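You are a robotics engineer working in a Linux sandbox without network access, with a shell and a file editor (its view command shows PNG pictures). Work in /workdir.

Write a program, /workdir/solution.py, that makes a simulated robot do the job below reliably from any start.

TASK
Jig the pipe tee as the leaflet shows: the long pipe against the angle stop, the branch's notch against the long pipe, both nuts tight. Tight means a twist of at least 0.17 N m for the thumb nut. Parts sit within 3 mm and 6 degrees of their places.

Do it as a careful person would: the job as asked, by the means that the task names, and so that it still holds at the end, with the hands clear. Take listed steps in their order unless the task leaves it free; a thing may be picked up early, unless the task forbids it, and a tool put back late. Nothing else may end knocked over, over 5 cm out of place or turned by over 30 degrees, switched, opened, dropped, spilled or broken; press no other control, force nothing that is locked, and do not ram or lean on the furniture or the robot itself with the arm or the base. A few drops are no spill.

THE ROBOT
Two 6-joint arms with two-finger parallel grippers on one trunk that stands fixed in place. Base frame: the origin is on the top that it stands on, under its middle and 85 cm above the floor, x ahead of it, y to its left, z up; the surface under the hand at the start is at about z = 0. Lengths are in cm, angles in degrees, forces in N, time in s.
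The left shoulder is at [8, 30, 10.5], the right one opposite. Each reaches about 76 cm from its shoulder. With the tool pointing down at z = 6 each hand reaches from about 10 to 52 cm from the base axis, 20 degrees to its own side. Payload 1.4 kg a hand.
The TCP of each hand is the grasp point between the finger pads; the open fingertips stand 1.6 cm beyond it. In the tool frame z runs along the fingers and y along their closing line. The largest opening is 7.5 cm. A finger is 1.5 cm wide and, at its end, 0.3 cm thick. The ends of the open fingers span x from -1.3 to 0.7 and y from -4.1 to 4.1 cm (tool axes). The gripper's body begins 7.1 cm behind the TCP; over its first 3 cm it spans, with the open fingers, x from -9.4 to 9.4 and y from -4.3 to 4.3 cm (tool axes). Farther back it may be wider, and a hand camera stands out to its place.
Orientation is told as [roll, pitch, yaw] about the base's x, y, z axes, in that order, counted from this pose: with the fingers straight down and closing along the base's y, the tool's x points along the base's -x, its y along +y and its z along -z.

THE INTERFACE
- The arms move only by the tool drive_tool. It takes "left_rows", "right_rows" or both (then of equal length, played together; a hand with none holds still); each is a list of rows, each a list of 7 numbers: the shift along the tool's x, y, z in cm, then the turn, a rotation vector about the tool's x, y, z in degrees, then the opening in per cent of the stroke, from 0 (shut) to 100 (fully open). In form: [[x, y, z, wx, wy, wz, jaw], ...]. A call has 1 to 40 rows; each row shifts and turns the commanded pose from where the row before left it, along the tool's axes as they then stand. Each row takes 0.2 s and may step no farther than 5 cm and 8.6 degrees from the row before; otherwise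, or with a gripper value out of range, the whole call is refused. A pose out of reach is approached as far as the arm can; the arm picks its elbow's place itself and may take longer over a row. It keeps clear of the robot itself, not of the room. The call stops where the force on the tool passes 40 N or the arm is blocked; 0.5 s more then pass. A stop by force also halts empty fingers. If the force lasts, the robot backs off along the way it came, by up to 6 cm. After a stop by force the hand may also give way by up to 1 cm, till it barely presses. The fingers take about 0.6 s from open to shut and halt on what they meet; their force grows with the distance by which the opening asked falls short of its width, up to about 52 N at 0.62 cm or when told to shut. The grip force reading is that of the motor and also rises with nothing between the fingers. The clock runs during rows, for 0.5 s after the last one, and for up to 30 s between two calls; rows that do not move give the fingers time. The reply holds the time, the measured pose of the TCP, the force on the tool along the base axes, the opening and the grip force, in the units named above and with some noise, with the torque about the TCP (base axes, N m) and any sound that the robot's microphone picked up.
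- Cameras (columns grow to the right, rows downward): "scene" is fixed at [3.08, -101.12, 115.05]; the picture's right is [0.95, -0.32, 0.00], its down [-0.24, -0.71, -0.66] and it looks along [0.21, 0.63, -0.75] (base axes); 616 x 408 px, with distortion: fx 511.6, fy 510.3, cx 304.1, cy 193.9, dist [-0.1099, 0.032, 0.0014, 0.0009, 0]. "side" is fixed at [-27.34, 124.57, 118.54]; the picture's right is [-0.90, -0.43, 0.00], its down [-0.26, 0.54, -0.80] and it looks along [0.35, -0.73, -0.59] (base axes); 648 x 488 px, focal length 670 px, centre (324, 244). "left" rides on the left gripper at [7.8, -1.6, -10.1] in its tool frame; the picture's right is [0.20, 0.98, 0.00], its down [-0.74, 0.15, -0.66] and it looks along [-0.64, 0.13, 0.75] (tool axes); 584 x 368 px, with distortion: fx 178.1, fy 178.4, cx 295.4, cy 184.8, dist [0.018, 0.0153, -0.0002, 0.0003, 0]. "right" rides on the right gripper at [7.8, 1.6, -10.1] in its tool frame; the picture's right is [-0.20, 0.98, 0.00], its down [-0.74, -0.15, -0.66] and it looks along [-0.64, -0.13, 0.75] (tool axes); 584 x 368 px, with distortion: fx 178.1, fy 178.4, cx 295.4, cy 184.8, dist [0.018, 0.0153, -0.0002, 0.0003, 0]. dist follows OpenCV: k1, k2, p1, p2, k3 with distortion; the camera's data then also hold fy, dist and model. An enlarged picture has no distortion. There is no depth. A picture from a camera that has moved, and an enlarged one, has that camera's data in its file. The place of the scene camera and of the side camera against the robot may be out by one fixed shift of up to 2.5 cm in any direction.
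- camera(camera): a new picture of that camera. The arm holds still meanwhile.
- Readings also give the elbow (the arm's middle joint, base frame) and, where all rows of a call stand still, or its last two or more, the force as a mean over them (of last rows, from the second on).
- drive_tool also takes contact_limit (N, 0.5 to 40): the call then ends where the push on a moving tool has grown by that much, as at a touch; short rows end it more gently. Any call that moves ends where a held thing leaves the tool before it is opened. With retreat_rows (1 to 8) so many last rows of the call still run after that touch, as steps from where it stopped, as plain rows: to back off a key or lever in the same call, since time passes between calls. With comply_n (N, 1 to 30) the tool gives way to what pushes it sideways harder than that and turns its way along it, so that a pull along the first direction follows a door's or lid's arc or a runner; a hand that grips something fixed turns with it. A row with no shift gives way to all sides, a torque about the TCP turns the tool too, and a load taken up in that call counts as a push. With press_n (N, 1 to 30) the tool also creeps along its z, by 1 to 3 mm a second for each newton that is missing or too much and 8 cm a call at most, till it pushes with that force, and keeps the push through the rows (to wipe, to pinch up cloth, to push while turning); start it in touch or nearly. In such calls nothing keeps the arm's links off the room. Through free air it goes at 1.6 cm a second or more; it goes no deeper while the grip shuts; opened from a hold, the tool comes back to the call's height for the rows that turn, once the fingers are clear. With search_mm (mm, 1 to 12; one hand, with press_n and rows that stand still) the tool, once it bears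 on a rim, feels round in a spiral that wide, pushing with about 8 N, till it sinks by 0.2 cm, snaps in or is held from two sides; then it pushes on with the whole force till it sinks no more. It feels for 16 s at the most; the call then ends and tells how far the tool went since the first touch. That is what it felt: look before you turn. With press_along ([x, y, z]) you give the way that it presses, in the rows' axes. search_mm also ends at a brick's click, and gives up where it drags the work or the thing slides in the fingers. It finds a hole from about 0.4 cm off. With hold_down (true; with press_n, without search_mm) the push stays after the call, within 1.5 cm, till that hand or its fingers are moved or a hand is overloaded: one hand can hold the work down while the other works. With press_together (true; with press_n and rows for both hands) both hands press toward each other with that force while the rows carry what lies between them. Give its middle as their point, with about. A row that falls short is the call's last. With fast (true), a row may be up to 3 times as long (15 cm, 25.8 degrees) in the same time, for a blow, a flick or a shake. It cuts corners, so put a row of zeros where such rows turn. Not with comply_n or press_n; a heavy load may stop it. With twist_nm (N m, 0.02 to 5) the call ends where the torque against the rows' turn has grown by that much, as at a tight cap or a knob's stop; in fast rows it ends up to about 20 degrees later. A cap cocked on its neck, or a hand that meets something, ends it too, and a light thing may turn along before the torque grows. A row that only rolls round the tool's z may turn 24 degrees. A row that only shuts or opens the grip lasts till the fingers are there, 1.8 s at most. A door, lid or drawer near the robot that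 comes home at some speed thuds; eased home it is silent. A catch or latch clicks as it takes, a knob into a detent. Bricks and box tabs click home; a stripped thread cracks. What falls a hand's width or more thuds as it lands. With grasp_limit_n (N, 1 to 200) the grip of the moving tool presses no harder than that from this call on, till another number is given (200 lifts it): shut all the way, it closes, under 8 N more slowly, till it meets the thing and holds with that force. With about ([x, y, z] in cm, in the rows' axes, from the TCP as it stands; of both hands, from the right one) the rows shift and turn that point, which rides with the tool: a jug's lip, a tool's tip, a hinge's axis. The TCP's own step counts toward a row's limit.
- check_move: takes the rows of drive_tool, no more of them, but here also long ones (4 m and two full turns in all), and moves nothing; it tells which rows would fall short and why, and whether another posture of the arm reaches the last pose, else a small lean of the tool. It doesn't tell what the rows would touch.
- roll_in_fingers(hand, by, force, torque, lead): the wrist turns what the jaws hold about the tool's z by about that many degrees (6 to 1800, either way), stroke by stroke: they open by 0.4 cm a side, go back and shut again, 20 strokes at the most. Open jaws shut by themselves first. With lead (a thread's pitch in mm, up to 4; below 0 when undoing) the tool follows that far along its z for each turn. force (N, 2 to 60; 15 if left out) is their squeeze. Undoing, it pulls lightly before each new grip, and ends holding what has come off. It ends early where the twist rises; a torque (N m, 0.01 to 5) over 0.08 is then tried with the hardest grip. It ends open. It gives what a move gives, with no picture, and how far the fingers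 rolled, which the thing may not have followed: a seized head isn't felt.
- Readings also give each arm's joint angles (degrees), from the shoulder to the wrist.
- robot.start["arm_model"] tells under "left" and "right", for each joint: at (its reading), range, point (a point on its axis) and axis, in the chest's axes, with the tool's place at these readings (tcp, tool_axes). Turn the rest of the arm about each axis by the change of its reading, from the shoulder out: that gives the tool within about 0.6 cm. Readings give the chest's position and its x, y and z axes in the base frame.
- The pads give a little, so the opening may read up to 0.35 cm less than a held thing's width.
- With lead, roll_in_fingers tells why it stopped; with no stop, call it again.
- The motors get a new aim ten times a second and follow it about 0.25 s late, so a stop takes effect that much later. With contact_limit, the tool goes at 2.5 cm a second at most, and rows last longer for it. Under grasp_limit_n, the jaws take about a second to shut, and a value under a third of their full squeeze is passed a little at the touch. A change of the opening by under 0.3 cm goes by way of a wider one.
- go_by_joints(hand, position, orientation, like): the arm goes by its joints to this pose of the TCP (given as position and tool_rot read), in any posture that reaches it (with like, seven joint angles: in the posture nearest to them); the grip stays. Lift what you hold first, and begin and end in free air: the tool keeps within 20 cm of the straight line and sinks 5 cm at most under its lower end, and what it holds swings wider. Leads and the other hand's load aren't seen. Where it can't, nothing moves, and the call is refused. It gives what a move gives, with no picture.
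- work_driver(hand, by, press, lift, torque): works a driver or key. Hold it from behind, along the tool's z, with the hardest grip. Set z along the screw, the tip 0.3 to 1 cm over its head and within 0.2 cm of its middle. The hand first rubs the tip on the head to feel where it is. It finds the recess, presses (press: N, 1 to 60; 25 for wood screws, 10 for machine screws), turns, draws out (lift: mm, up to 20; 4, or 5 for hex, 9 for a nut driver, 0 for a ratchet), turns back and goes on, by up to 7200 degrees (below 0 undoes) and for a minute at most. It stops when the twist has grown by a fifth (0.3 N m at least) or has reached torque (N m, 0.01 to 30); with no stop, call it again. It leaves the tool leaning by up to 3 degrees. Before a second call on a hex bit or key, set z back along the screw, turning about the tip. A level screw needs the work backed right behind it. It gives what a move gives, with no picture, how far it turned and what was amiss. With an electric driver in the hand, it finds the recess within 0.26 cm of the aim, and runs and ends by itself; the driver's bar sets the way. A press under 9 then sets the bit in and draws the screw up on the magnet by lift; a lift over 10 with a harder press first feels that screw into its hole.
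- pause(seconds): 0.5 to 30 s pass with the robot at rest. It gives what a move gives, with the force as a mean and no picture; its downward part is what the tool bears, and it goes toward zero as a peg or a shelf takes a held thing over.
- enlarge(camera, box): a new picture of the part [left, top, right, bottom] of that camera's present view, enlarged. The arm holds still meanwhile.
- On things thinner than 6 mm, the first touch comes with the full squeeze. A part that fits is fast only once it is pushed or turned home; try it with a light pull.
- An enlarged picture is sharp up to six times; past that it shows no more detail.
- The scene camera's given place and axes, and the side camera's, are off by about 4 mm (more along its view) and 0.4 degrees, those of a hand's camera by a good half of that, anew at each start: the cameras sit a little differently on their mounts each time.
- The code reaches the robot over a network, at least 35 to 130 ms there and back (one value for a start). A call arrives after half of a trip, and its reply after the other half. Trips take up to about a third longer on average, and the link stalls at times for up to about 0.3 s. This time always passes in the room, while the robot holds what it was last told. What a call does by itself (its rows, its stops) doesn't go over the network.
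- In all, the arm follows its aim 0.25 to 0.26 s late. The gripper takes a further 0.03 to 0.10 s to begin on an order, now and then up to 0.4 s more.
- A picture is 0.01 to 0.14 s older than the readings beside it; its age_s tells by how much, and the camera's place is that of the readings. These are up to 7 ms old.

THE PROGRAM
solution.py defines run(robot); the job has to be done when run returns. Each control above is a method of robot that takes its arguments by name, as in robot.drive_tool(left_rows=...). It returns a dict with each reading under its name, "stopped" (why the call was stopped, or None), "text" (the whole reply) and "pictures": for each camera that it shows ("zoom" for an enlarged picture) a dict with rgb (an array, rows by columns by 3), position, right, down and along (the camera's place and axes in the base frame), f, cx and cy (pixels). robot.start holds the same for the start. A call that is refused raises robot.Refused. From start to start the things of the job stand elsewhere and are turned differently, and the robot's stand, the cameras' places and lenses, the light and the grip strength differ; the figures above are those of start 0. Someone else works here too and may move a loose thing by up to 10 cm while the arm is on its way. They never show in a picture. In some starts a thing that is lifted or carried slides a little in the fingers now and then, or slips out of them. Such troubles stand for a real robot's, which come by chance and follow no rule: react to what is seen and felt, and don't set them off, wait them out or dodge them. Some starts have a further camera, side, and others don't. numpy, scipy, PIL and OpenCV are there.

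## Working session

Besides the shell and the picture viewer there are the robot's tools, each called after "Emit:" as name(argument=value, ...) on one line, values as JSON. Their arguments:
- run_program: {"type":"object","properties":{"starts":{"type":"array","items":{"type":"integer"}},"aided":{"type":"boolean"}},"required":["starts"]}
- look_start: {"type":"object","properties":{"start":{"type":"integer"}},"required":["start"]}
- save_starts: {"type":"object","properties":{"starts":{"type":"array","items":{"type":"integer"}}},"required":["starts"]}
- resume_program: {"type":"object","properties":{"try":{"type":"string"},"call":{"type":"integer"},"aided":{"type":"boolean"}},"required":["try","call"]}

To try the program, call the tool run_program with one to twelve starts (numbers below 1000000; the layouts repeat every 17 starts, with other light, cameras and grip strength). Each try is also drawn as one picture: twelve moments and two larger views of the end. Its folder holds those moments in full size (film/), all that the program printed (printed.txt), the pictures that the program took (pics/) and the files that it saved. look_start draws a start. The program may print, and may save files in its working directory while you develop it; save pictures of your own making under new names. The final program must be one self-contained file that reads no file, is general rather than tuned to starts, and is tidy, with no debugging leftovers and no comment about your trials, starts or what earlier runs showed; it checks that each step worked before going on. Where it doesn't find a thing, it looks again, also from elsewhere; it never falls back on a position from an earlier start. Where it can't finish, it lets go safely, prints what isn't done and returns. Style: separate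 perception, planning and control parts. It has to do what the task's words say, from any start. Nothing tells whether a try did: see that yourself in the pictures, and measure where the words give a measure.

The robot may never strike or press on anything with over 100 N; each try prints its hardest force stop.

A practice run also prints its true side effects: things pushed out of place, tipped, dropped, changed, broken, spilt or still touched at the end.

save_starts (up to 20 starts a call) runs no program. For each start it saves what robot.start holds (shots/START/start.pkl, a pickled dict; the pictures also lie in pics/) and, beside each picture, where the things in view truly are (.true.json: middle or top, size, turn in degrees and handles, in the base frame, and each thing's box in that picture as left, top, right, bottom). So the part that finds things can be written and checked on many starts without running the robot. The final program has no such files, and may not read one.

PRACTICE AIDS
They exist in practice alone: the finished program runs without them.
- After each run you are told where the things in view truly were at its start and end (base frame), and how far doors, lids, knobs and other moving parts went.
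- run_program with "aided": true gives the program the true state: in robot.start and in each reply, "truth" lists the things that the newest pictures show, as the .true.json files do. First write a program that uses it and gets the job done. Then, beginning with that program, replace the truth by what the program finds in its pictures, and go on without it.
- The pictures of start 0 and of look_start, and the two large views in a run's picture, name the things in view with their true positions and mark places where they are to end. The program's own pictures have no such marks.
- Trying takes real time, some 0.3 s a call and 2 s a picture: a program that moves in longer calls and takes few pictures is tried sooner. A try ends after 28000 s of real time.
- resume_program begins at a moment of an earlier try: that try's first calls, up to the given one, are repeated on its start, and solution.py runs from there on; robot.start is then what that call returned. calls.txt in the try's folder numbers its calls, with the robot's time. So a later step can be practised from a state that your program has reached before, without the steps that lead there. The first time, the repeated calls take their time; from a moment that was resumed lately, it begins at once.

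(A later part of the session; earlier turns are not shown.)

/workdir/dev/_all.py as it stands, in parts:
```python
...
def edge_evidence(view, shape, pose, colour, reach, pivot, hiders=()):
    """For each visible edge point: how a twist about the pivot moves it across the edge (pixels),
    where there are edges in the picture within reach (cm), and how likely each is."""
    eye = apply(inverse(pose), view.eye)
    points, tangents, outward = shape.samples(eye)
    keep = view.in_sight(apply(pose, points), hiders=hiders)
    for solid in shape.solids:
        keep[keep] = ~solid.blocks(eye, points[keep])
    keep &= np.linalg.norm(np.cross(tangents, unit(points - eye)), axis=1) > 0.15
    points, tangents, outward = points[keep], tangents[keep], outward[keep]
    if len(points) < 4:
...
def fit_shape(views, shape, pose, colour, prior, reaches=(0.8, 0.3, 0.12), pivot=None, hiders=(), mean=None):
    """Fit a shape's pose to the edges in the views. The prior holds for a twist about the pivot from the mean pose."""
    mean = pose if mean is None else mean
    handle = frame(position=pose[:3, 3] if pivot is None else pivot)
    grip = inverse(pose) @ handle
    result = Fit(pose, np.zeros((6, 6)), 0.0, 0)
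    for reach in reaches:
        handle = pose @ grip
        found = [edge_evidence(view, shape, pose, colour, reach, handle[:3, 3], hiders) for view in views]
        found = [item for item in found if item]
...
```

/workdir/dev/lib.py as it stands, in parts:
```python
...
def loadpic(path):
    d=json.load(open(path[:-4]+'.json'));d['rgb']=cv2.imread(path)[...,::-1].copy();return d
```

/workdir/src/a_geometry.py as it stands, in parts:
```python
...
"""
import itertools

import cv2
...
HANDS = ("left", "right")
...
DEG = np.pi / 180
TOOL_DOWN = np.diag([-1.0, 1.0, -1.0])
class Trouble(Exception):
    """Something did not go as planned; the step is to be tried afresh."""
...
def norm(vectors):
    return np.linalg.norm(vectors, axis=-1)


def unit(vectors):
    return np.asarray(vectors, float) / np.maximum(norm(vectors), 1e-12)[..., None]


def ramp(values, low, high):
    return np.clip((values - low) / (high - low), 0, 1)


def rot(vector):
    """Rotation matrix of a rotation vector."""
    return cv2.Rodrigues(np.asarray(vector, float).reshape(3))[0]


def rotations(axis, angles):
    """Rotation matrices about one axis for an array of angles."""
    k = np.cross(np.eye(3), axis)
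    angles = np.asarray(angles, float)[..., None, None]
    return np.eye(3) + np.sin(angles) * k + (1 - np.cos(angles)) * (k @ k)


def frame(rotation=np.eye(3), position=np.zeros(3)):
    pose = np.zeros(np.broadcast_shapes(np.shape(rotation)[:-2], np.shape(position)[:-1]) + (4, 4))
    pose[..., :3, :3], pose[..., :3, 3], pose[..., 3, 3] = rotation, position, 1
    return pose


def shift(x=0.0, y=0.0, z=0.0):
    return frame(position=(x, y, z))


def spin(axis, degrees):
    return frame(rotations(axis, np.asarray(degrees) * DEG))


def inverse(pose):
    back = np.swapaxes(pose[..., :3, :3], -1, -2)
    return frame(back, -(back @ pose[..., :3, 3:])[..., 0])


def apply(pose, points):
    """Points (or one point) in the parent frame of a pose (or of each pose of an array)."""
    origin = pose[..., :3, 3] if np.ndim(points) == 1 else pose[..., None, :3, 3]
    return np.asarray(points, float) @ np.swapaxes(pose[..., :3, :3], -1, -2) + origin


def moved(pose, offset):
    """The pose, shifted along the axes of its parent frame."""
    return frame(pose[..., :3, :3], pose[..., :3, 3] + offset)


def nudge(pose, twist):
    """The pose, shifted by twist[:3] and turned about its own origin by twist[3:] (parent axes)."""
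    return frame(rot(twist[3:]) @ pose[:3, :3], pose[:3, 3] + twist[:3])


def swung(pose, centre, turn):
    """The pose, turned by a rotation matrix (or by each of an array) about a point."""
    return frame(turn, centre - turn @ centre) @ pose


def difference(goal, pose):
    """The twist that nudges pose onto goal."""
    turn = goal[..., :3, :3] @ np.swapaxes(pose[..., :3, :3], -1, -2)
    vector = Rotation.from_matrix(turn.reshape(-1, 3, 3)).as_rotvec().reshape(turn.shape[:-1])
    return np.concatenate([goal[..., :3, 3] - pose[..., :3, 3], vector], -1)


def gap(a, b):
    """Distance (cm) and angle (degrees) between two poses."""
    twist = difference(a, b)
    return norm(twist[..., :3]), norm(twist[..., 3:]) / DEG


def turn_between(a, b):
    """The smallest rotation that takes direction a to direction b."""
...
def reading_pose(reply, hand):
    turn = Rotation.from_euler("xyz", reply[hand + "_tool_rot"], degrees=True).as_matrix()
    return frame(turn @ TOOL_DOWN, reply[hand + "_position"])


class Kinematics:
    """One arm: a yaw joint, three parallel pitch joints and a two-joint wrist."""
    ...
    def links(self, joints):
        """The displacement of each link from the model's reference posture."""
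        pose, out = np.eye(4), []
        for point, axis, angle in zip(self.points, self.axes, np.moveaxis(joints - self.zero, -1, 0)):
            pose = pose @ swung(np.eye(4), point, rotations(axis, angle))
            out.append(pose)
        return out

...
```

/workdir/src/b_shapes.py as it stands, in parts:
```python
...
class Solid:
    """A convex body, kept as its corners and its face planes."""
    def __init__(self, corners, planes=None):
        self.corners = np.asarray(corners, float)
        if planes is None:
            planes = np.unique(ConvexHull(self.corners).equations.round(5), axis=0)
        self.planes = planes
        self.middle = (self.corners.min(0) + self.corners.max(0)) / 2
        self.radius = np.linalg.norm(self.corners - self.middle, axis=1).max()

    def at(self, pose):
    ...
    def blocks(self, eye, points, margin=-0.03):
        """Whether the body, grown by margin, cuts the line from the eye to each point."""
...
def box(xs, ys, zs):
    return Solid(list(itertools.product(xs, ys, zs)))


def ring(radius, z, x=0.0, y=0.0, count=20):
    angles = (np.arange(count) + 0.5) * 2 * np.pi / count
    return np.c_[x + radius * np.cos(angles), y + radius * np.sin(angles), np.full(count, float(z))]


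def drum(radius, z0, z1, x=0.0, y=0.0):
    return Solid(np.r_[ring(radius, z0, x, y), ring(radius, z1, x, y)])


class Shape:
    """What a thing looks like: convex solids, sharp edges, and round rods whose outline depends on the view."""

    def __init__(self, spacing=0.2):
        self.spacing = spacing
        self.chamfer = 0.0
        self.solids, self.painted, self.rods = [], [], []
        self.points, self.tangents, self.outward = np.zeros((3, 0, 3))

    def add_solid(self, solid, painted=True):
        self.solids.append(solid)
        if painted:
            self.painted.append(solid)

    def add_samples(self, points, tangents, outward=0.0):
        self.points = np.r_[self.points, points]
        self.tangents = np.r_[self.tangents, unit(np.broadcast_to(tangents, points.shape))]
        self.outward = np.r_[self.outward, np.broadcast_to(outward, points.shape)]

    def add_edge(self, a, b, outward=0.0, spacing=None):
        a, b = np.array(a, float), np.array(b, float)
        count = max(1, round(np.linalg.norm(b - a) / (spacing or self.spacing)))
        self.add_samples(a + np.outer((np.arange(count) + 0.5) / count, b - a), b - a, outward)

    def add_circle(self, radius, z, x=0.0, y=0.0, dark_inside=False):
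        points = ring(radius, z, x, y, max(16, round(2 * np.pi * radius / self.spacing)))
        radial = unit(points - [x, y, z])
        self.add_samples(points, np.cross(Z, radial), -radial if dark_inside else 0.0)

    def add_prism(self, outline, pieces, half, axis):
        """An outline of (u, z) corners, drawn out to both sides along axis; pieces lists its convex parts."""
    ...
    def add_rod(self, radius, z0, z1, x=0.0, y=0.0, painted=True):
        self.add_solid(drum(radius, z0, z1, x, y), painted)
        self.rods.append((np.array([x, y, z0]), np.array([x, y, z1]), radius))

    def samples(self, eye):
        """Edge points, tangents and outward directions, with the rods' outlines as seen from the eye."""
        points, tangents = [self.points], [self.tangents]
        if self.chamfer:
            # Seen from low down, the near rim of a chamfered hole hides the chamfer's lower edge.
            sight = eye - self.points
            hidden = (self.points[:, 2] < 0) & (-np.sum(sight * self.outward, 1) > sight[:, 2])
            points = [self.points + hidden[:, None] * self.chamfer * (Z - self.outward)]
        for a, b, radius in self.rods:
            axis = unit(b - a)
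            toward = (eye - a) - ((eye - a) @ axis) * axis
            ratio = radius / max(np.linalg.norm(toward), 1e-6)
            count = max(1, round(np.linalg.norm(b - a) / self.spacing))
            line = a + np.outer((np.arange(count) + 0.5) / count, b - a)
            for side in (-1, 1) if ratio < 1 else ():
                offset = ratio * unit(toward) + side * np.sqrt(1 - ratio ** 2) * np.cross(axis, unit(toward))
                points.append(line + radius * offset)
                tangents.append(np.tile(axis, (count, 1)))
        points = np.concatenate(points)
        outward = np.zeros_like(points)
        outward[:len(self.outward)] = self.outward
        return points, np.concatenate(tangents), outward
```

View /workdir/dev/a.png

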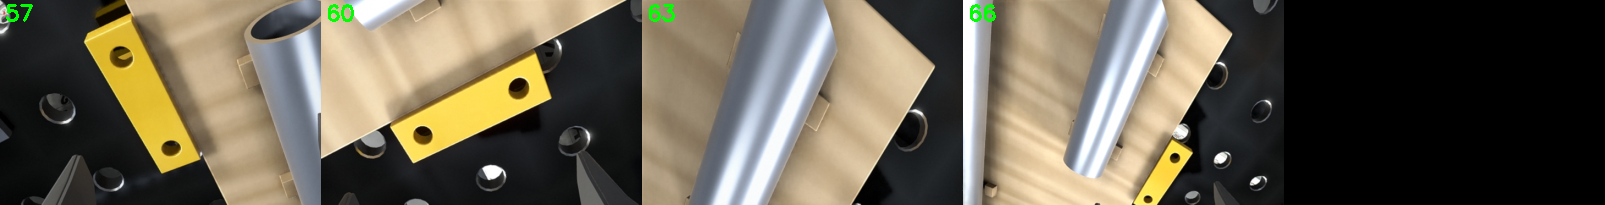

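```bash
cd /workdir; python - <<'E'
s=open('src/b_shapes.py').read()
s=s.replace('''        self.middle = (self.corners.min(0) + self.corners.max(0)) / 2
        self.radius = np.linalg.norm(self.corners - self.middle, axis=1).max()
''','''        self.low, self.high = self.corners.min(0), self.corners.max(0)
''').replace("np.linalg.norm(b - a)","norm(b - a)").replace("np.linalg.norm(toward)","norm(toward)")
s=s.replace('''class Shape:
''','''def lattice(xs, ys, zs):
    return np.array(list(itertools.product(xs, ys, zs)), float)


class Shape:
''').replace("return Solid(list(itertools.product(xs, ys, zs)))","return Solid(lattice(xs, ys, zs))")
s=s.replace('''    def samples(self, eye):''','''    @functools.cached_property
    def corners(self):
        return np.concatenate([solid.corners for solid in self.solids])

    @functools.cached_property
    def skin(self):
        """Points on the surface, for keeping the thing clear of others."""
        rings = [ring(radius, z, *a[:2], count=10) for a, b, radius in self.rods for z in np.arange(a[2], b[2], 0.7)]
        return np.concatenate([self.corners, self.points[::3], *rings])

    @functools.cached_property
    def core(self):
        """Points inside the painted solids."""
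        points = np.random.default_rng(0).uniform(self.corners.min(0), self.corners.max(0), (1500, 3))
        return points[np.min([solid.distance(points) for solid in self.painted], 0) < -0.1][:150]

    def samples(self, eye):''')
open('src/b_shapes.py','w').write(s)
s=open('src/a_geometry.py').read().replace("import itertools\n","import copy\nimport functools\nimport itertools\n");open('src/a_geometry.py','w').write(s)
E
cat > src/c_parts.py <<'E'


PITCH = 5.0           # of the plate's holes
PLATE_HEIGHT = 3.0    # of its top above the table
STUD_HEIGHT = 7.5     # above the plate
STUDS = ((2.5, -7.5), (7.5, -7.5))
HOLES = [at for at in itertools.product(PITCH * (np.arange(4) - 1.5), PITCH * (np.arange(6) - 2.5)) if at not in STUDS]
PEG_LENGTH = 1.2
PIPE_RADIUS = 1.685
PIPE_HEIGHT = 1.2 + PIPE_RADIUS * np.sqrt(2)  # of a pipe's axis above the foot of its vee block
LONG_LENGTH, BRANCH_LENGTH = 24.5, 11.8
TONGUE_GAP = 0.7      # from the tips of the branch's notch to the axis of the pipe that it fits
CLAMP_HEIGHT = PIPE_HEIGHT + PIPE_RADIUS + 1.05  # of the clamp's top above the plate


def plate_shape():
    """The fixture plate, from the middle of its top; the studs stand towards +x and -y."""
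    shape = Shape(0.3)
    shape.chamfer = 0.08
    for x, y in HOLES:
        shape.add_circle(0.81, -shape.chamfer, x, y, dark_inside=True)
    for side in (-1, 1):
        shape.add_edge([side * 10, -15, 0], [side * 10, 15, 0], side * X, 0.5)
        shape.add_edge([-10, side * 15, 0], [10, side * 15, 0], side * Y, 0.5)
    for x, y in STUDS:
        shape.add_solid(drum(0.45, 0, STUD_HEIGHT, x, y), painted=False)
    return shape


def board_shape():
    """A wooden board, from the middle of its top."""
    shape = Shape(0.6)
    outline = [(-10, 0), (10, 0), (10, -1.5), (-10, -1.5)]
    shape.add_prism(outline, [outline], 13, Y)
    top = shape.points[:, 2] > -0.01
    shape.points, shape.tangents, shape.outward = shape.points[top], shape.tangents[top], shape.outward[top]
    return shape


def vee_shape():
    """A vee block, from the middle of its underside, long along x."""
    shape = Shape()
    shape.add_prism([(-3.7, 0), (3.7, 0), (3.7, 3), (1.8, 3), (0, 1.2), (-1.8, 3), (-3.7, 3)],
                    [[(0, 0), (side * 3.7, 0), (side * 3.7, 3), (side * 1.8, 3), (0, 1.2)] for side in (-1, 1)], 1.4, Y)
    for x in (-2.5, 2.5):
        shape.add_solid(drum(0.78, -PEG_LENGTH, 0, x), painted=False)
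    return shape


def stop_shape():
    """The angle stop, from the underside between its holes, long along x, its wall towards -y."""
    shape = Shape()
    shape.add_prism([(1.7, 0), (1.7, 1.2), (-1.7, 1.2), (-1.7, 4.6), (-2.5, 4.6), (-2.5, 0)],
                    [[(1.7, 0), (1.7, 1.2), (-2.5, 1.2), (-2.5, 0)], [(-1.7, 0), (-1.7, 4.6), (-2.5, 4.6), (-2.5, 0)]],
                    3.7, X)
    for x in (-2.5, 2.5):
        shape.add_circle(0.83, 1.2, x)
    return shape


def pin_shape():
    """A locking pin, from its tip."""
    shape = Shape(0.12)
    shape.add_rod(0.93, 2.7, 5.58)
    shape.add_circle(0.87, 5.6)
    shape.add_circle(0.93, 2.7)
    shape.add_rod(1.1, 2.4, 2.7, painted=False)
    shape.add_circle(1.1, 2.7)
    shape.add_rod(0.78, 0.0, 2.4, painted=False)
    return shape


def nut_shape():
    """A thumb nut, from the underside of its collar."""
    shape = Shape(0.12)
    shape.add_rod(1.23, 0.5, 1.58)
    shape.add_rod(0.75, 0.0, 0.5)
    for radius, z in ((1.19, 1.6), (0.46, 1.6), (1.23, 0.5), (0.46, 0.0)):
        shape.add_circle(radius, z)
    return shape


def clamp_shape():
    """The bridge clamp, from the middle of its top, long along x, with two teeth below."""
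    shape = Shape()
    bar = [(-3.7, 0), (3.7, 0), (3.7, -1), (-3.7, -1)]
    shape.add_prism(bar, [bar], 1.1, Y)
    for side in (-1, 1):
        tooth = [(side * 0.73, -1), (side * 1.92, -2.12), (side * 1.97, -1)]
        shape.add_prism(tooth, [tooth], 1.1, Y)
        shape.add_circle(0.47, 0, side * 2.5)
    return shape


def pipe_shape(length, notched):
    """A pipe, from its middle, along z. A notch is at +z, with its two tongues towards +x and -x."""
    shape = Shape(0.3)
    end = length / 2
    shape.add_rod(PIPE_RADIUS, -end, end - notched * (PIPE_RADIUS - TONGUE_GAP))
    shape.add_circle(PIPE_RADIUS, -end)
    if notched:
        rim = ring(PIPE_RADIUS, end, count=48)
        rim[:, 2] -= np.maximum(np.abs(rim[:, 1]) - TONGUE_GAP, 0)
        shape.add_samples(rim, np.roll(rim, -1, 0) - np.roll(rim, 1, 0))
        shape.add_solid(Solid(np.r_[rim[::2], ring(PIPE_RADIUS, end - PIPE_RADIUS, count=24)]))
    else:
        shape.add_circle(PIPE_RADIUS, end)
    return shape


class Gripper:
    """The hand in the tool's frame: solids that hide things, and points that have to stay clear of things."""

    END = 1.6
    STROKE = 7.5
    # Cuts through a finger: z, x from, x to, thickness.
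    CUTS = np.array([(END, -0.5, 0.5, 0.3), (-0.6, -2.0, 0.75, 0.65), (-4.2, -5.2, 1.3, 2.3), (-6.0, -9.4, 1.5, 2.7)])
    BODY = (box((-9.4, 2.0), (-4.4, 4.4), (-8.5, -6.0)), drum(3.3, -24.0, -8.5, -4.4))

    def __init__(self):
        rows = []  # x, y, z, the finger's side, and the clearance that the point needs
        for z in (1.6, 1.2, 0.7, 0.1, -0.6, -1.3, -2.0, -2.8, -3.6, -4.4, -5.2, -6.0):
            x0, x1, thickness = (np.interp(-z, -self.CUTS[:, 0], self.CUTS[:, i]) for i in (1, 2, 3))
            for x in np.linspace(x0, x1, int(np.clip((x1 - x0) / 0.6, 2, 7)) + 1):
                for y, side in itertools.product((0, thickness) if x in (x0, x1) else (thickness,), (-1, 1)):
                    rows.append((x, side * y, z, side, 0.4 * ramp(-z, 2.0, 6.0)))
        palm = lattice(np.linspace(-9.4, 2, 8), np.linspace(-4.4, 4.4, 7), [-6.8])
        camera = lattice((6.0, 7.7, 9.4), (-3, -1, 1, 3), (-8.7, -11.7))
        wrist = np.concatenate([ring(4.0, z, -4.4, count=8) for z in (-10, -14, -19, -24)])
        rows += [(*point, 0, 1.0) for point in np.r_[palm, camera, wrist]]
        self.shut, self.sides, self.allowance = (np.array(rows)[:, columns] for columns in (slice(3), 3, 4))

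    def points(self, opening):
        return self.shut + np.multiply.outer(np.multiply.outer(opening, self.sides / 2), Y)

    def solids(self, opening):
        solids = list(self.BODY)
        for side in (-1, 1):
            cuts = [lattice((x0, x1), side * (opening / 2 + np.array([0, thickness])), [z])
                    for z, x0, x1, thickness in self.CUTS]
            solids += [Solid(np.r_[a, b]) for a, b in zip(cuts, cuts[1:])]
        return solids


GRIPPER = Gripper()
PLATE, BOARD = plate_shape(), board_shape()


class Kind:
    """A type of part: how it looks, which turns leave it the same, how it can rest and how it can be held.

    A grip is (point between the pads, closing line, width, how far the fingertips reach past the point, cost).
    """

    def __init__(self, name, shape, colour, mass, symmetries, ups, grips):
        self.name, self.shape, self.colour, self.mass = name, shape, colour, mass
        self.symmetries, self.grips = np.array(symmetries), grips
        self.middle = (shape.corners.min(0) + shape.corners.max(0)) / 2
        self.rests = [frame(turn_between(up, Z), -(shape.corners @ unit(up)).min() * Z) for up in ups]

    def __repr__(self):
        return self.name

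    @functools.cached_property
    def grasps(self):
        """Tool poses in the part's frame, each with its width and its cost."""
        found = []
        for (point, closing, width, depth, cost), side in itertools.product(self.grips, (-1, 1)):
            first = unit(np.cross(closing, Y if abs(closing[1]) < 1e-3 else X if abs(closing[2]) > 0.5 else Z))
            for along in rotations(closing, np.arange(0, 360, 7.5) * DEG) @ first:
                axes = np.c_[np.cross(side * closing, along), side * closing, along]
                tool = frame(axes, point + (depth - Gripper.END) * along)
                points = apply(tool, GRIPPER.points(width + 0.1))
                room = np.min([solid.distance(points) for solid in self.shape.solids], 0)
                if np.all(room > np.where(GRIPPER.sides, 0.0, 0.7)):
                    found.append((tool, width, cost))
        return tuple(np.array(column) for column in zip(*found))

    def nearest(self, pose, other):
        """Of the poses that look the same as pose, the one nearest to the other."""
        twins = pose @ self.symmetries
        return twins[np.argmin(gap(twins, other)[1])]


HALF_TURNS, ALL_TURNS = spin(Z, [0, 180]), spin(Z, np.arange(0, 360, 15))
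STOP = Kind("angle stop", stop_shape(), "orange", 0.15, [np.eye(4)], [Z, Y, X, -X, (0, -0.68, -0.73)],
            [((x, -2.1, 3.2), Y, 0.8, 0.9, 0.3 * abs(x)) for x in (-2.2, 0, 2.2)]
            + [((x, 0.6, 0.6), Z, 1.2, 0.7, 0.3 * abs(x)) for x in (-2.2, 0, 2.2)])
PIN = Kind("locking pin", pin_shape(), "red", 0.05, ALL_TURNS, [Z, X, -Z],
           [((0, 0, 4.3), Y, 1.86, 1.0, 0.0), ((0, 0, 4.4), Y, 1.86, 0.5, 0.6)])
VEE = Kind("vee block", vee_shape(), "blue", 0.18, HALF_TURNS, [Z, Y, X, -Z],
           [((0, 0, 0.9), Y, 2.8, 0.35, 0.0), ((2.6, 0, 1.7), Y, 2.8, 0.8, 0.3), ((2.8, 0, 2.3), Y, 2.8, 0.5, 1.0),
            ((2.5, 0, 0.9), Z, 4.2, 0.6, 0.0)])
LONG_PIPE = Kind("long pipe", pipe_shape(LONG_LENGTH, False), "steel", 0.5,
                 np.r_[ALL_TURNS, spin(X, 180) @ ALL_TURNS], [X],
                 [((0, 0, z), Y, 2 * PIPE_RADIUS, 0.8, 0.6 * z) for z in (0, 1.5)])
BRANCH = Kind("branch pipe", pipe_shape(BRANCH_LENGTH, True), "steel", 0.23, HALF_TURNS,
              [X, (1, 1, 0), Y, (-1, 1, 0), Z],
              [((0, 0, z), turn[:3, 1], 2 * PIPE_RADIUS, 0.8, 0.3 * abs(z + 0.3))
               for z in (-3.8, -0.3, 2.0) for turn in ALL_TURNS[:12]])
CLAMP = Kind("bridge clamp", clamp_shape(), "yellow", 0.06, HALF_TURNS, [Z, (0.42, 0, 0.91), -Z, Y, X],
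             [((0, 0, -0.5), Y, 2.2, 0.25, 0.5), ((1.5, 0, -0.6), Y, 2.2, 0.5, 0.0), ((1.6, 0, -0.5), Y, 2.2, 0.2, 1.0),
              ((0, 0, -0.5), Z, 1.0, 0.5, 0.0), ((3.0, 0, -0.5), Z, 1.0, 0.5, 0.5)])
NUT = Kind("thumb nut", nut_shape(), "brass", 0.04, ALL_TURNS, [Z, -Z, X], [((0, 0, 1.05), Y, 2.42, 0.55, 0.0)])
KINDS = (STOP, PIN, VEE, LONG_PIPE, BRANCH, CLAMP, NUT)


class Step:
    """One line of the leaflet: a kind of part, its seat in the plate's frame, the height above the seat at which it
    meets its holes or guides, and the way (if any) that it is then slid against its neighbour."""

    def __init__(self, name, kind, seat, entry, slide=np.zeros(3)):
        self.name, self.kind, self.seat, self.entry, self.slide = name, kind, seat, entry, slide


STEPS = (
    Step("the angle stop", STOP, shift(5, 12.5), 0.0),
    Step("the first locking pin", PIN, shift(7.5, 12.5, -1.2), 2.4),
    Step("the second locking pin", PIN, shift(2.5, 12.5, -1.2), 2.4),
    Step("the vee block at the stop", VEE, shift(5, 7.5), PEG_LENGTH),
    Step("the vee block behind the studs", VEE, shift(5, -12.5), PEG_LENGTH),
    Step("the branch's vee block", VEE, shift(-2.5, 0) @ spin(Z, 90), PEG_LENGTH),
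    Step("the long pipe", LONG_PIPE, shift(5, 10 - LONG_LENGTH / 2, PIPE_HEIGHT) @ spin(X, -90), 5.2, 0.7 * Y),
    Step("the branch", BRANCH, shift(5 - TONGUE_GAP - BRANCH_LENGTH / 2, 0, PIPE_HEIGHT) @ spin(Y, 90), 0.5, 1.3 * X),
    Step("the bridge clamp", CLAMP, shift(5, -7.5, CLAMP_HEIGHT), STUD_HEIGHT + 2.12 - CLAMP_HEIGHT),
    *(Step(f"the {name} thumb nut", NUT, shift(*stud, CLAMP_HEIGHT), STUD_HEIGHT - CLAMP_HEIGHT)
      for name, stud in zip(("first", "second"), STUDS)),
)


class Part:
    def __init__(self, kind, pose):
        self.kind, self.pose = kind, pose
        self.step = None  # the step that it has been seated for

    @property
    def middle(self):
        return apply(self.pose, self.kind.middle)

    def solids(self):
        return [solid.at(self.pose) for solid in self.kind.shape.solids]


class Scene:
    """What is known to stand on the table."""

    def __init__(self, plate):
        self.plate = plate
        self.boards, self.parts = [], []

    def slabs(self):
        """The plate and the boards as solids."""
        return ([box((-10, 10), (-15, 15), (-PLATE_HEIGHT, 0)).at(self.plate)]
                + [box((-10, 10), (-13, 13), (-board[2, 3], 0)).at(board) for board in self.boards])

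    def uprights(self, without=None):
        """The studs and the parts as solids."""
        return ([stud.at(self.plate) for stud in PLATE.solids]
                + [solid for part in self.parts if part is not without for solid in part.solids()])

    def levels(self, point, reach):
        """The heights of the surfaces within reach of a point."""
        away = [(slab.distance(np.r_[point[:2], slab.high[2] - reach]), slab.high[2]) for slab in self.slabs()]
        table = [] if any(distance < -0.99 * reach for distance, _ in away) else [0.0]
        return table + [top for distance, top in away if distance < reach]
E
cat > src/d_vision.py <<'E'


# ============================================================================
# Perception
# ============================================================================

COLOURS = {  # hue (degrees) and its tolerance, least saturation, least brightness
    "blue": (216, 24, 0.42, 0.10),
    "orange": (18, 12, 0.58, 0.16),
    "red": (358, 14, 0.48, 0.16),
    "yellow": (52, 15, 0.52, 0.22),
    "brass": (42, 16, 0.50, 0.10),
    "wood": (35, 18, 0.20, 0.20),
}


def colour_map(rgb, name):
    """How much each pixel looks like the named colour, from 0 to 1; for "bright", the brightness's logarithm."""
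    hue, saturation, value = cv2.split(cv2.cvtColor(rgb, cv2.COLOR_RGB2HSV))
    if name == "bright":
        return np.log(value + 0.06)
    if name == "steel":
        return (1 - colour_map(rgb, "wood")) * ramp(value, 0.08, 0.2)
    middle, tolerance, least_saturation, least_value = COLOURS[name]
    off = np.abs((hue - middle + 180) % 360 - 180)
    share = (ramp(off, tolerance + 3, tolerance - 3) * ramp(value, least_value * 0.6, least_value * 1.4)
             * ramp(saturation, least_saturation - 0.08, least_saturation + 0.08))
    if name == "yellow":  # overexposed, yellow paint turns pale and greenish, and at last white
        pale = ramp(hue, 48, 54) * ramp(hue, 85, 75) * ramp(saturation, 0.02, 0.10)
        share = np.maximum(share, ramp(value, 0.88, 0.96) * np.maximum(pale, 0.45 * ramp(saturation, 0.08, 0.03)))
    return share.astype(np.float32)


def told_pose(picture):
    axes = np.c_[picture["right"], picture["down"], picture["along"]]
    return frame(Rotation.from_matrix(axes).as_matrix(), picture["position"])


def camera_matrix(picture):
    return np.array([[picture["f"], 0, picture["cx"] - 0.5],
                     [0, picture.get("fy", picture["f"]), picture["cy"] - 0.5], [0, 0, 1]])


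class View:
    """A picture without distortion, with its camera's pose and the solids that ride along with the camera."""

    def __init__(self, picture, pose=None, riders=()):
        matrix = camera_matrix(picture)
        self.focal, self.centre = np.diag(matrix)[:2], matrix[:2, 2]
        self.pose = told_pose(picture) if pose is None else pose
        self.riders = [solid.at(inverse(self.pose)) for solid in riders]
        rgb = np.ascontiguousarray(picture["rgb"], np.uint8)
        self.size = np.array(rgb.shape[1::-1])
        self.valid = np.pad(np.ones(self.size[::-1] - 6, np.float32), 3)
        if np.any(picture.get("dist", 0)):
            maps = cv2.initUndistortRectifyMap(matrix, np.array(picture["dist"], float), None, matrix,
                                               rgb.shape[1::-1], cv2.CV_32FC1)
            rgb = cv2.remap(rgb, *maps, cv2.INTER_CUBIC, borderMode=cv2.BORDER_REPLICATE)
            self.valid *= cv2.remap(self.valid, *maps, cv2.INTER_NEAREST)
        self.rgb = cv2.GaussianBlur(rgb.astype(np.float32) / 255, (0, 0), 0.7)
        self.maps = {}

    @property
    def eye(self):
        return self.pose[:3, 3]

    def placed(self, pose):
        """The same picture, taken to be from another pose."""
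        other = copy.copy(self)
        other.pose = pose
        return other

    def project(self, points):
        local = apply(inverse(self.pose), points)
        depth = local[..., 2]
        return local[..., :2] / np.maximum(depth, 0.05)[..., None] * self.focal + self.centre, depth

    def local_rays(self, pixels):
        flat = (np.asarray(pixels, float) - self.centre) / self.focal
        return np.concatenate([flat, np.ones_like(flat[..., :1])], -1)

    def on_level(self, pixels, z):
        rays = self.local_rays(pixels) @ self.pose[:3, :3].T
        return self.eye + rays * ((z - self.eye[2]) / np.minimum(rays[..., 2:], -1e-3))

    @staticmethod
    def read(image, pixels):
        flat = np.clip(pixels, -1, 5000).astype(np.float32).reshape(-1, pixels.shape[-2], 2)
        values = cv2.remap(image, flat[..., 0], flat[..., 1], cv2.INTER_LINEAR, borderMode=cv2.BORDER_REPLICATE)
        return values.reshape(pixels.shape[:-1] + image.shape[2:])

    def in_sight(self, points, hiders=()):
        pixels, depth = self.project(points)
        seen = (depth > 2) & (self.read(self.valid, pixels) > 0.99)
        local = apply(inverse(self.pose), points)
        for solids, eye, ends in ((self.riders, np.zeros(3), local), (hiders, self.eye, points)):
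            for solid in solids:
                seen[seen] = ~solid.blocks(eye, ends[seen], 0.08)
        return seen

    def colour(self, name):
        if name not in self.maps:
            self.maps[name] = colour_map(self.rgb, name)
        return self.maps[name]

    def free(self):
        """Where the picture shows the room rather than the hand."""
        if "free" not in self.maps:
            small = self.size // 4
            pixels = (lattice(range(small[0]), range(small[1]), [0])[:, :2] + 0.5) * self.size / small - 0.5
            ends, hidden = 40 * self.local_rays(pixels), np.zeros(len(pixels), bool)
            for solid in self.riders:
                hidden |= solid.blocks(np.zeros(3), ends, 0.2)
            shown = (~hidden).reshape(small).T.astype(np.float32)
            self.maps["free"] = self.valid * (cv2.resize(shown, self.rgb.shape[1::-1]) > 0.9)
        return self.maps["free"]

    def sample(self, colour, points):
        """The colour's map at an array of world points, and whether the picture shows each."""
        pixels, depth = self.project(points)
        return self.read(self.colour(colour), pixels), self.read(self.free(), pixels) * (depth > 2)


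class Fit:
    """The outcome of an edge fit: the pose, its information matrix, the share of the edges in sight that were found,
    and the number of edge points in sight."""

    def __init__(self, pose, information=np.zeros((6, 6)), support=0.0, count=0):
        self.pose, self.information, self.support, self.count = pose, information, support, count


def edge_evidence(view, shape, pose, colour, reach, pivot, hiders):
    """For each visible edge point: how a twist about the pivot moves it across the edge (pixels),
    where there are edges in the picture within reach (cm), and how likely each is."""
    eye = apply(inverse(pose), view.eye)
    points, tangents, outward = shape.samples(eye)
    keep = view.in_sight(apply(pose, points), hiders)
    for solid in shape.solids:
        keep[keep] = ~solid.blocks(eye, points[keep])
    keep &= norm(np.cross(tangents, unit(points - eye))) > 0.15
    points, tangents, outward = points[keep], tangents[keep], outward[keep]
    if len(points) < 4:
        return None
    across = unit(np.cross(tangents, points - eye))
    outside = np.sign(np.sum(outward * across, 1))
    if shape.painted:
        covered = [np.any([solid.blocks(eye, eye + 3 * (points + side * 0.09 * across - eye), 0.0)
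                           for solid in shape.painted], 0) for side in (-1, 1)]
        outside = covered[0].astype(float) - covered[1]

    world = apply(pose, points)
    pixels, depth = view.project(world)
    along = unit(view.project(apply(pose, points + 0.01 * tangents))[0] - pixels)
    normal = np.c_[-along[:, 1], along[:, 0]]
    normal *= np.sign(np.sum((view.project(apply(pose, points + 0.01 * across))[0] - pixels) * normal, 1))[:, None]
    scale = view.focal[0] / depth
    pull = np.c_[normal * view.focal, -np.sum(normal * (pixels - view.centre), 1)] / depth[:, None]
    pull = pull @ view.pose[:3, :3].T
    jacobian = np.c_[pull, np.cross(world - pivot, pull)]

    half = int(np.clip(np.ceil(reach * np.percentile(scale, 80)), 3, 45)) + 2
    steps = np.arange(-half, half + 1)
    spread = np.clip(0.05 * scale, 0.7, 2.0)[:, None] * along
    lines = pixels[:, None] + steps[:, None] * normal[:, None]
    lines = np.stack([lines - spread[:, None], lines, lines + spread[:, None]])
    profile = view.read(view.rgb, lines).mean(0)
    change = np.gradient(profile, axis=1)
    slope = norm(change)
    if colour == "bright":
        slope *= change.sum(2) * outside[:, None] <= 0
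    contrast = slope / (norm(profile) * 0.025 + 0.012)
    likely = contrast ** 2 / (contrast ** 2 + 1.5)
    tint = np.pad(view.read(view.colour(colour), lines).mean(0), ((0, 0), (2, 2)), "edge")
    drop = (tint[:, :-4] - tint[:, 4:]) * outside[:, None]
    likely *= np.where(outside[:, None] != 0, 0.12 + 0.88 * ramp(drop, 0.0, 0.5), 0.6)
    before, here, after = slope[:, :-2], slope[:, 1:-1], slope[:, 2:]
    peak = (here > before) & (here >= after) & np.all((lines[1] > 0) & (lines[1] < view.size - 1), -1)[:, 1:-1]
    offsets = steps[1:-1] + 0.5 * (before - after) / np.minimum(before - 2 * here + after, -1e-9) * peak
    likely = likely[:, 1:-1] * peak * (np.abs(steps[1:-1]) <= np.maximum(reach * scale, 3)[:, None] + 1)
    best = np.argsort(-likely, 1)[:, :5]
    expected = np.where(outside != 0, 1.0, 0.6)
    return jacobian, np.take_along_axis(offsets, best, 1), np.take_along_axis(likely, best, 1), scale, expected


def prior_information(sigmas, axes=np.eye(4)):
    """Information matrix of a twist, from standard deviations in cm and degrees along a pose's axes."""
    axes = np.kron(np.eye(2), axes[:3, :3])
    return axes @ np.diag((np.array(sigmas, float) * [1, 1, 1, DEG, DEG, DEG]) ** -2.0) @ axes.T


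def fit_shape(views, shape, pose, colour, prior, reaches=(0.8, 0.3, 0.12), pivot=None, hiders=(), mean=None):
    """Fit a shape's pose to the edges in the views. The prior holds for a twist about the pivot from the mean pose."""
    mean = pose if mean is None else mean
    to_pivot = inverse(mean) @ frame(position=mean[:3, 3] if pivot is None else pivot)
    result = Fit(pose)
    for reach in reaches:
        handle = pose @ to_pivot
        found = [edge_evidence(view, shape, pose, colour, reach, handle[:3, 3], hiders) for view in views]
        found = [item for item in found if item]
        if not found:
            return Fit(pose)
        jacobian, offsets, likely, scale, expected = (np.concatenate(column) for column in zip(*found))
        strayed = difference(handle, mean @ to_pivot)
        noise = np.hypot(0.6, 0.02 * scale)
        twist = np.zeros(6)
        for width in np.geomspace(reach * 0.6, reach * 0.2, 8):
            sigma = np.maximum(width * scale, noise * 1.2)
            miss = offsets - (jacobian @ twist)[:, None]
            share = likely * np.exp(-0.5 * (miss / sigma[:, None]) ** 2)
            share /= share.sum(1, keepdims=True) + 0.15
            weight = share.sum(1) / np.maximum(sigma * 0.6, noise) ** 2 / 4
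            aim = np.sum(share * offsets, 1) / np.maximum(share.sum(1), 1e-9)
            information = jacobian.T @ (jacobian * weight[:, None])
            twist = np.linalg.solve(information + prior, jacobian.T @ (weight * aim) - prior @ strayed)
        pose = nudge(handle, twist) @ inverse(to_pivot)
        miss = (offsets - (jacobian @ twist)[:, None]) / (noise * 1.6)[:, None]
        support = np.max(likely * np.exp(-0.5 * miss ** 2), 1).sum() / expected.sum()
        result = Fit(pose, information, support, len(scale))
    return result
E
cat > src/e_calibration.py <<'E'


class Calibration:
    """Where an arm's tool and camera truly are for given readings, as learnt from its pictures of the plate.

    The unknowns: each joint's offset and its give under load, the camera's seat on the hand, and the arm's stand.
    """

    SIGMAS = np.r_[[3 * DEG] * 6, np.array([0.01, 0.3, 0.3, 0.6, 0.6, 0.01]) * DEG,
                   [0.2] * 3, [0.25 * DEG] * 3, 3.0, 3.0, 1.0, [0.3 * DEG] * 3]
    UNEXPLAINED = np.linalg.inv(prior_information((0.04, 0.04, 0.04, 0.12, 0.12, 0.12)))

    def __init__(self, kinematics):
        self.kinematics = kinematics
        self.values = np.zeros(len(self.SIGMAS))
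        self.sightings = []
        self.local = np.eye(4)  # what the latest picture adds for poses near it

    def stand(self, values):
        base = frame(position=self.kinematics.base)
        return nudge(base, values[18:]) @ inverse(base)

    @property
    def base(self):
        return apply(self.stand(self.values), self.kinematics.base)

    @property
    def camera_seat(self):
        return nudge(np.eye(4), self.values[12:18])

    def bend(self, joints, load):
        return self.values[:6] + self.values[6:12] * self.kinematics.torques(joints, load)

    def tool(self, joints, load):
        return self.local @ self.stand(self.values) @ self.kinematics.forward(joints + self.bend(joints, load))

    def joints(self, tools, load):
        """The joint readings that put the tool at these poses, and the degrees that each leaves to a limit."""
        true, reached = self.kinematics.solve(inverse(self.local @ self.stand(self.values)) @ tools)
        joints = true - self.bend(true - self.values[:6], load)
        return joints, np.where(reached, self.kinematics.margin(joints), -90.0)

    def learn(self, joints, load, seen, information):
        """Take in a sighting: the pose that the plate's picture gives for the tool with the camera's seat."""
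        spread = np.linalg.inv(information + prior_information((3, 3, 3, 10, 10, 10)))
        weight = np.linalg.cholesky(np.linalg.inv(spread + self.UNEXPLAINED)).T
        self.sightings.append((joints, self.kinematics.torques(joints, load), seen, weight))
        readings, torques, poses, weights = (np.array(column) for column in zip(*self.sightings))

        def misses(scaled):
            values = scaled * self.SIGMAS
            tools = self.stand(values) @ self.kinematics.forward(readings + values[:6] + values[6:12] * torques)
            return (weights @ difference(poses, tools @ nudge(np.eye(4), values[12:18]))[..., None])[..., 0]

        scaled = self.values / self.SIGMAS
        for turn in range(3):
            miss = misses(scaled)
            trust = (1 + (turn > 0) * np.sum(miss ** 2, 1, keepdims=True) / 40) ** -0.5
            slopes = np.array([((misses(scaled + 1e-4 * e) - miss) * trust).ravel() / 1e-4 for e in np.eye(len(scaled))])
            scaled -= np.linalg.solve(slopes @ slopes.T + np.eye(len(scaled)), slopes @ (miss * trust).ravel() + scaled)
        self.values, self.local = scaled * self.SIGMAS, np.eye(4)
        model = self.tool(joints, load) @ self.camera_seat
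        rest = self.UNEXPLAINED @ np.linalg.solve(self.UNEXPLAINED + spread, difference(seen, model))
        self.local = nudge(model, rest) @ inverse(model)
E
cat > src/f_search.py <<'E'


class Map:
    """A level grid on which pictures are laid out as seen from above."""

    def __init__(self, low, high, z, cell):
        xs, ys = (np.arange(a, b, cell) for a, b in zip(low[:2], high[:2]))
        self.cell, self.points = cell, np.stack(np.meshgrid(xs, ys, [z], indexing="ij"), -1)[:, :, 0]

    def kernel(self, reach):
        """The offsets (x, y, 0) of the cells around a cell."""
        steps = self.cell * np.arange(-int(reach / self.cell), int(reach / self.cell) + 1)
        return np.stack(np.meshgrid(steps, steps, [0], indexing="ij"), -1)[:, :, 0]

    def best(self, scores):
        index = np.unravel_index(np.argmax(scores), scores.shape)
        return scores[index], self.points[index]


def correlate(image, kernel):
    return cv2.filter2D(image.astype(np.float32), -1, kernel.astype(np.float32), borderType=cv2.BORDER_CONSTANT)


def guess_plate(view, low, high, yaws):
    """The best match (score, pose) for the plate's pattern of dark holes, with its middle within the bounds."""
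    chart = Map(np.subtract(low, 20), np.add(high, 20), PLATE_HEIGHT, 0.3)
    bright, seen = view.sample("bright", chart.points)
    around = cv2.morphologyEx(bright, cv2.MORPH_CLOSE, cv2.getStructuringElement(cv2.MORPH_ELLIPSE, (9, 9)))
    spots = ramp(cv2.blur(around - bright, (3, 3)), 0.2, 0.7) * ramp(around, -1.7, -1.2) * seen
    spots = cv2.GaussianBlur(cv2.dilate(spots, np.ones((2, 2))), (0, 0), 1.0) - cv2.blur(spots, (17, 17))
    grid = lattice(PITCH * (np.arange(6) - 2.5), PITCH * (np.arange(8) - 3.5), [0])
    weights = np.array([1.0 if tuple(at[:2]) in HOLES else -0.5 for at in grid])
    within = np.all((chart.points[..., :2] >= low[:2]) & (chart.points[..., :2] <= high[:2]), -1)
    best = (-np.inf, None)
    for yaw in yaws:
        kernel = np.zeros((151, 151))
        kernel[tuple(np.round(apply(spin(Z, yaw), grid)[:, :2] / chart.cell + 75).astype(int).T)] = weights
        score, point = chart.best(correlate(spots, kernel) * within)
        if score > best[0]:
            best = (score, moved(spin(Z, yaw), point))
    return best


def find_plate(view):
    """The plate as a fixed camera sees it, or None."""
    score, pose = guess_plate(view, (10, -70), (60, 70), np.arange(0, 360, 4))
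    fit = fit_shape([view], PLATE, pose, "bright", prior_information((1, 1, 0.001, 0.001, 0.001, 3)), (1.0, 0.5))
    return fit.pose if score > 5 else None


def fit_plate(view, plate, tool, hiders, afresh):
    """Where the plate appears to a hand's camera; afresh, with no trust in the camera's pose."""
    starts, reaches = [plate], (0.5, 0.2, 0.1)
    if afresh:
        guesses, reaches = [], (1.2, 0.8, 0.5, 0.25, 0.1)
        yaw = np.arctan2(plate[1, 0], plate[0, 0]) / DEG
        for lean in lattice(np.arange(-7.5, 8, 3), np.arange(-7.5, 8, 3), [0]):
            error = swung(np.eye(4), tool[:3, 3], rot(lean * DEG))
            score, pose = guess_plate(view.placed(error @ view.pose), plate[:2, 3] - 7, plate[:2, 3] + 7,
                                      yaw + np.arange(-6, 7, 3))
            guesses.append((score, inverse(error) @ pose))
        starts = [pose for score, pose in sorted(guesses, key=lambda guess: -guess[0])[:5]]
    prior = prior_information((0.8, 0.8, 0.8, 3, 3, 3))
    fits = [fit_shape([view], PLATE, start, "bright", prior, reaches, tool[:3, 3], hiders) for start in starts]
    return max(fits, key=lambda fit: fit.support)


def find_boards(views, low, high, cell=0.5):
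    """The poses of the wooden boards that the views show within the bounds."""
    chart = Map(low, high, 1.8, cell)
    shares, seen = zip(*(view.sample("wood", chart.points) for view in views))
    count = np.sum(seen, 0)
    wood = (np.sum(np.multiply(shares, seen), 0) - 0.35 * count) / np.maximum(count, 1)
    boards = []
    while len(boards) < 3:
        offsets, guesses = chart.kernel(18), []
        for yaw in range(0, 180, 4):
            inside = np.all(np.abs(apply(spin(Z, -yaw), offsets)) < (10, 13, 1), -1)
            guesses.append((*chart.best(correlate(wood, inside / inside.sum())), yaw))
        score, point, yaw = max(guesses, key=lambda guess: guess[0])
        if score < 0.12:
            break
        pose = moved(spin(Z, yaw), point)
        boards.append(pose)
        wood[np.all(np.abs(apply(inverse(pose), chart.points)) < (12, 15, 5), -1)] = -0.35
    return boards


def fit_board(views, board, hiders=()):
    prior = prior_information((1.5, 1.5, 0.3, 0.01, 0.01, 5))
    return fit_shape(views, BOARD, board, "wood", prior, (2.0, 1.2, 0.6, 0.3), hiders=hiders)
E
cat > src/g_planning.py <<'E'


# ============================================================================
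# Planning
# ============================================================================

def aimed(base, positions, tilt, roll=0.0, lean=0.0):
    """Tool poses that face away from an arm's base: tilted outward, leant sideways, rolled (degrees)."""
    positions = np.asarray(positions, float)
    heading = np.arctan2(positions[..., 1] - base[1], positions[..., 0] - base[0])
    turn = rotations(Z, heading) @ rotations(Y, -tilt * DEG) @ rotations(X, lean * DEG) @ rotations(Z, roll * DEG)
    return frame(turn @ TOOL_DOWN, positions)


class Space:
    """The room that one arm has to move in."""

    ROOMY = 2.0         # more clearance than this makes no difference
    UNKNOWN_HEIGHT = 7.5  # loose things that have not been seen are taken to be lower than this

    def __init__(self, scene, arm, without=None):
        self.arm = arm
        self.solids = scene.slabs() + scene.uprights(without or arm.held) + arm.obstacles()
        known = [slab.corners for slab in scene.slabs()] + [[part.middle for part in scene.parts]]
        known += [ring(12, 0, *one.calibration.base[:2]) for one in (arm, arm.partner)]
        self.bounds = ConvexHull(np.concatenate([points for points in known if len(points)])[:, :2]).equations

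    def clearance(self, points, allowance):
        """For each row of points, the least room that any has beyond its allowance."""
        flat = points.reshape(-1, 3)
        room = np.minimum(flat[:, 2], self.ROOMY + 1)
        low, high = flat.min(0) - self.ROOMY - 1, flat.max(0) + self.ROOMY + 1
        for solid in self.solids:
            if np.all(solid.low < high) and np.all(solid.high > low):
                near = np.nonzero(flat[:, 2] < solid.high[2] + self.ROOMY + 1)[0]
                for axis in (1, 0):
                    along = flat[near, axis]
                    near = near[(along > solid.low[axis] - self.ROOMY - 1) & (along < solid.high[axis] + self.ROOMY + 1)]
                room[near] = np.minimum(room[near], solid.distance(flat[near]))
        return np.minimum((room.reshape(points.shape[:-1]) - allowance).min(-1), self.ROOMY)

    def excursion(self, points):
        """For each row of points, how far they stick out of the area in which the job's things stand."""
        return (points[..., ::3, :2] @ self.bounds[:, :2].T + self.bounds[:, 2]).max((-1, -2))

    def arm_clearance(self, points, joints):
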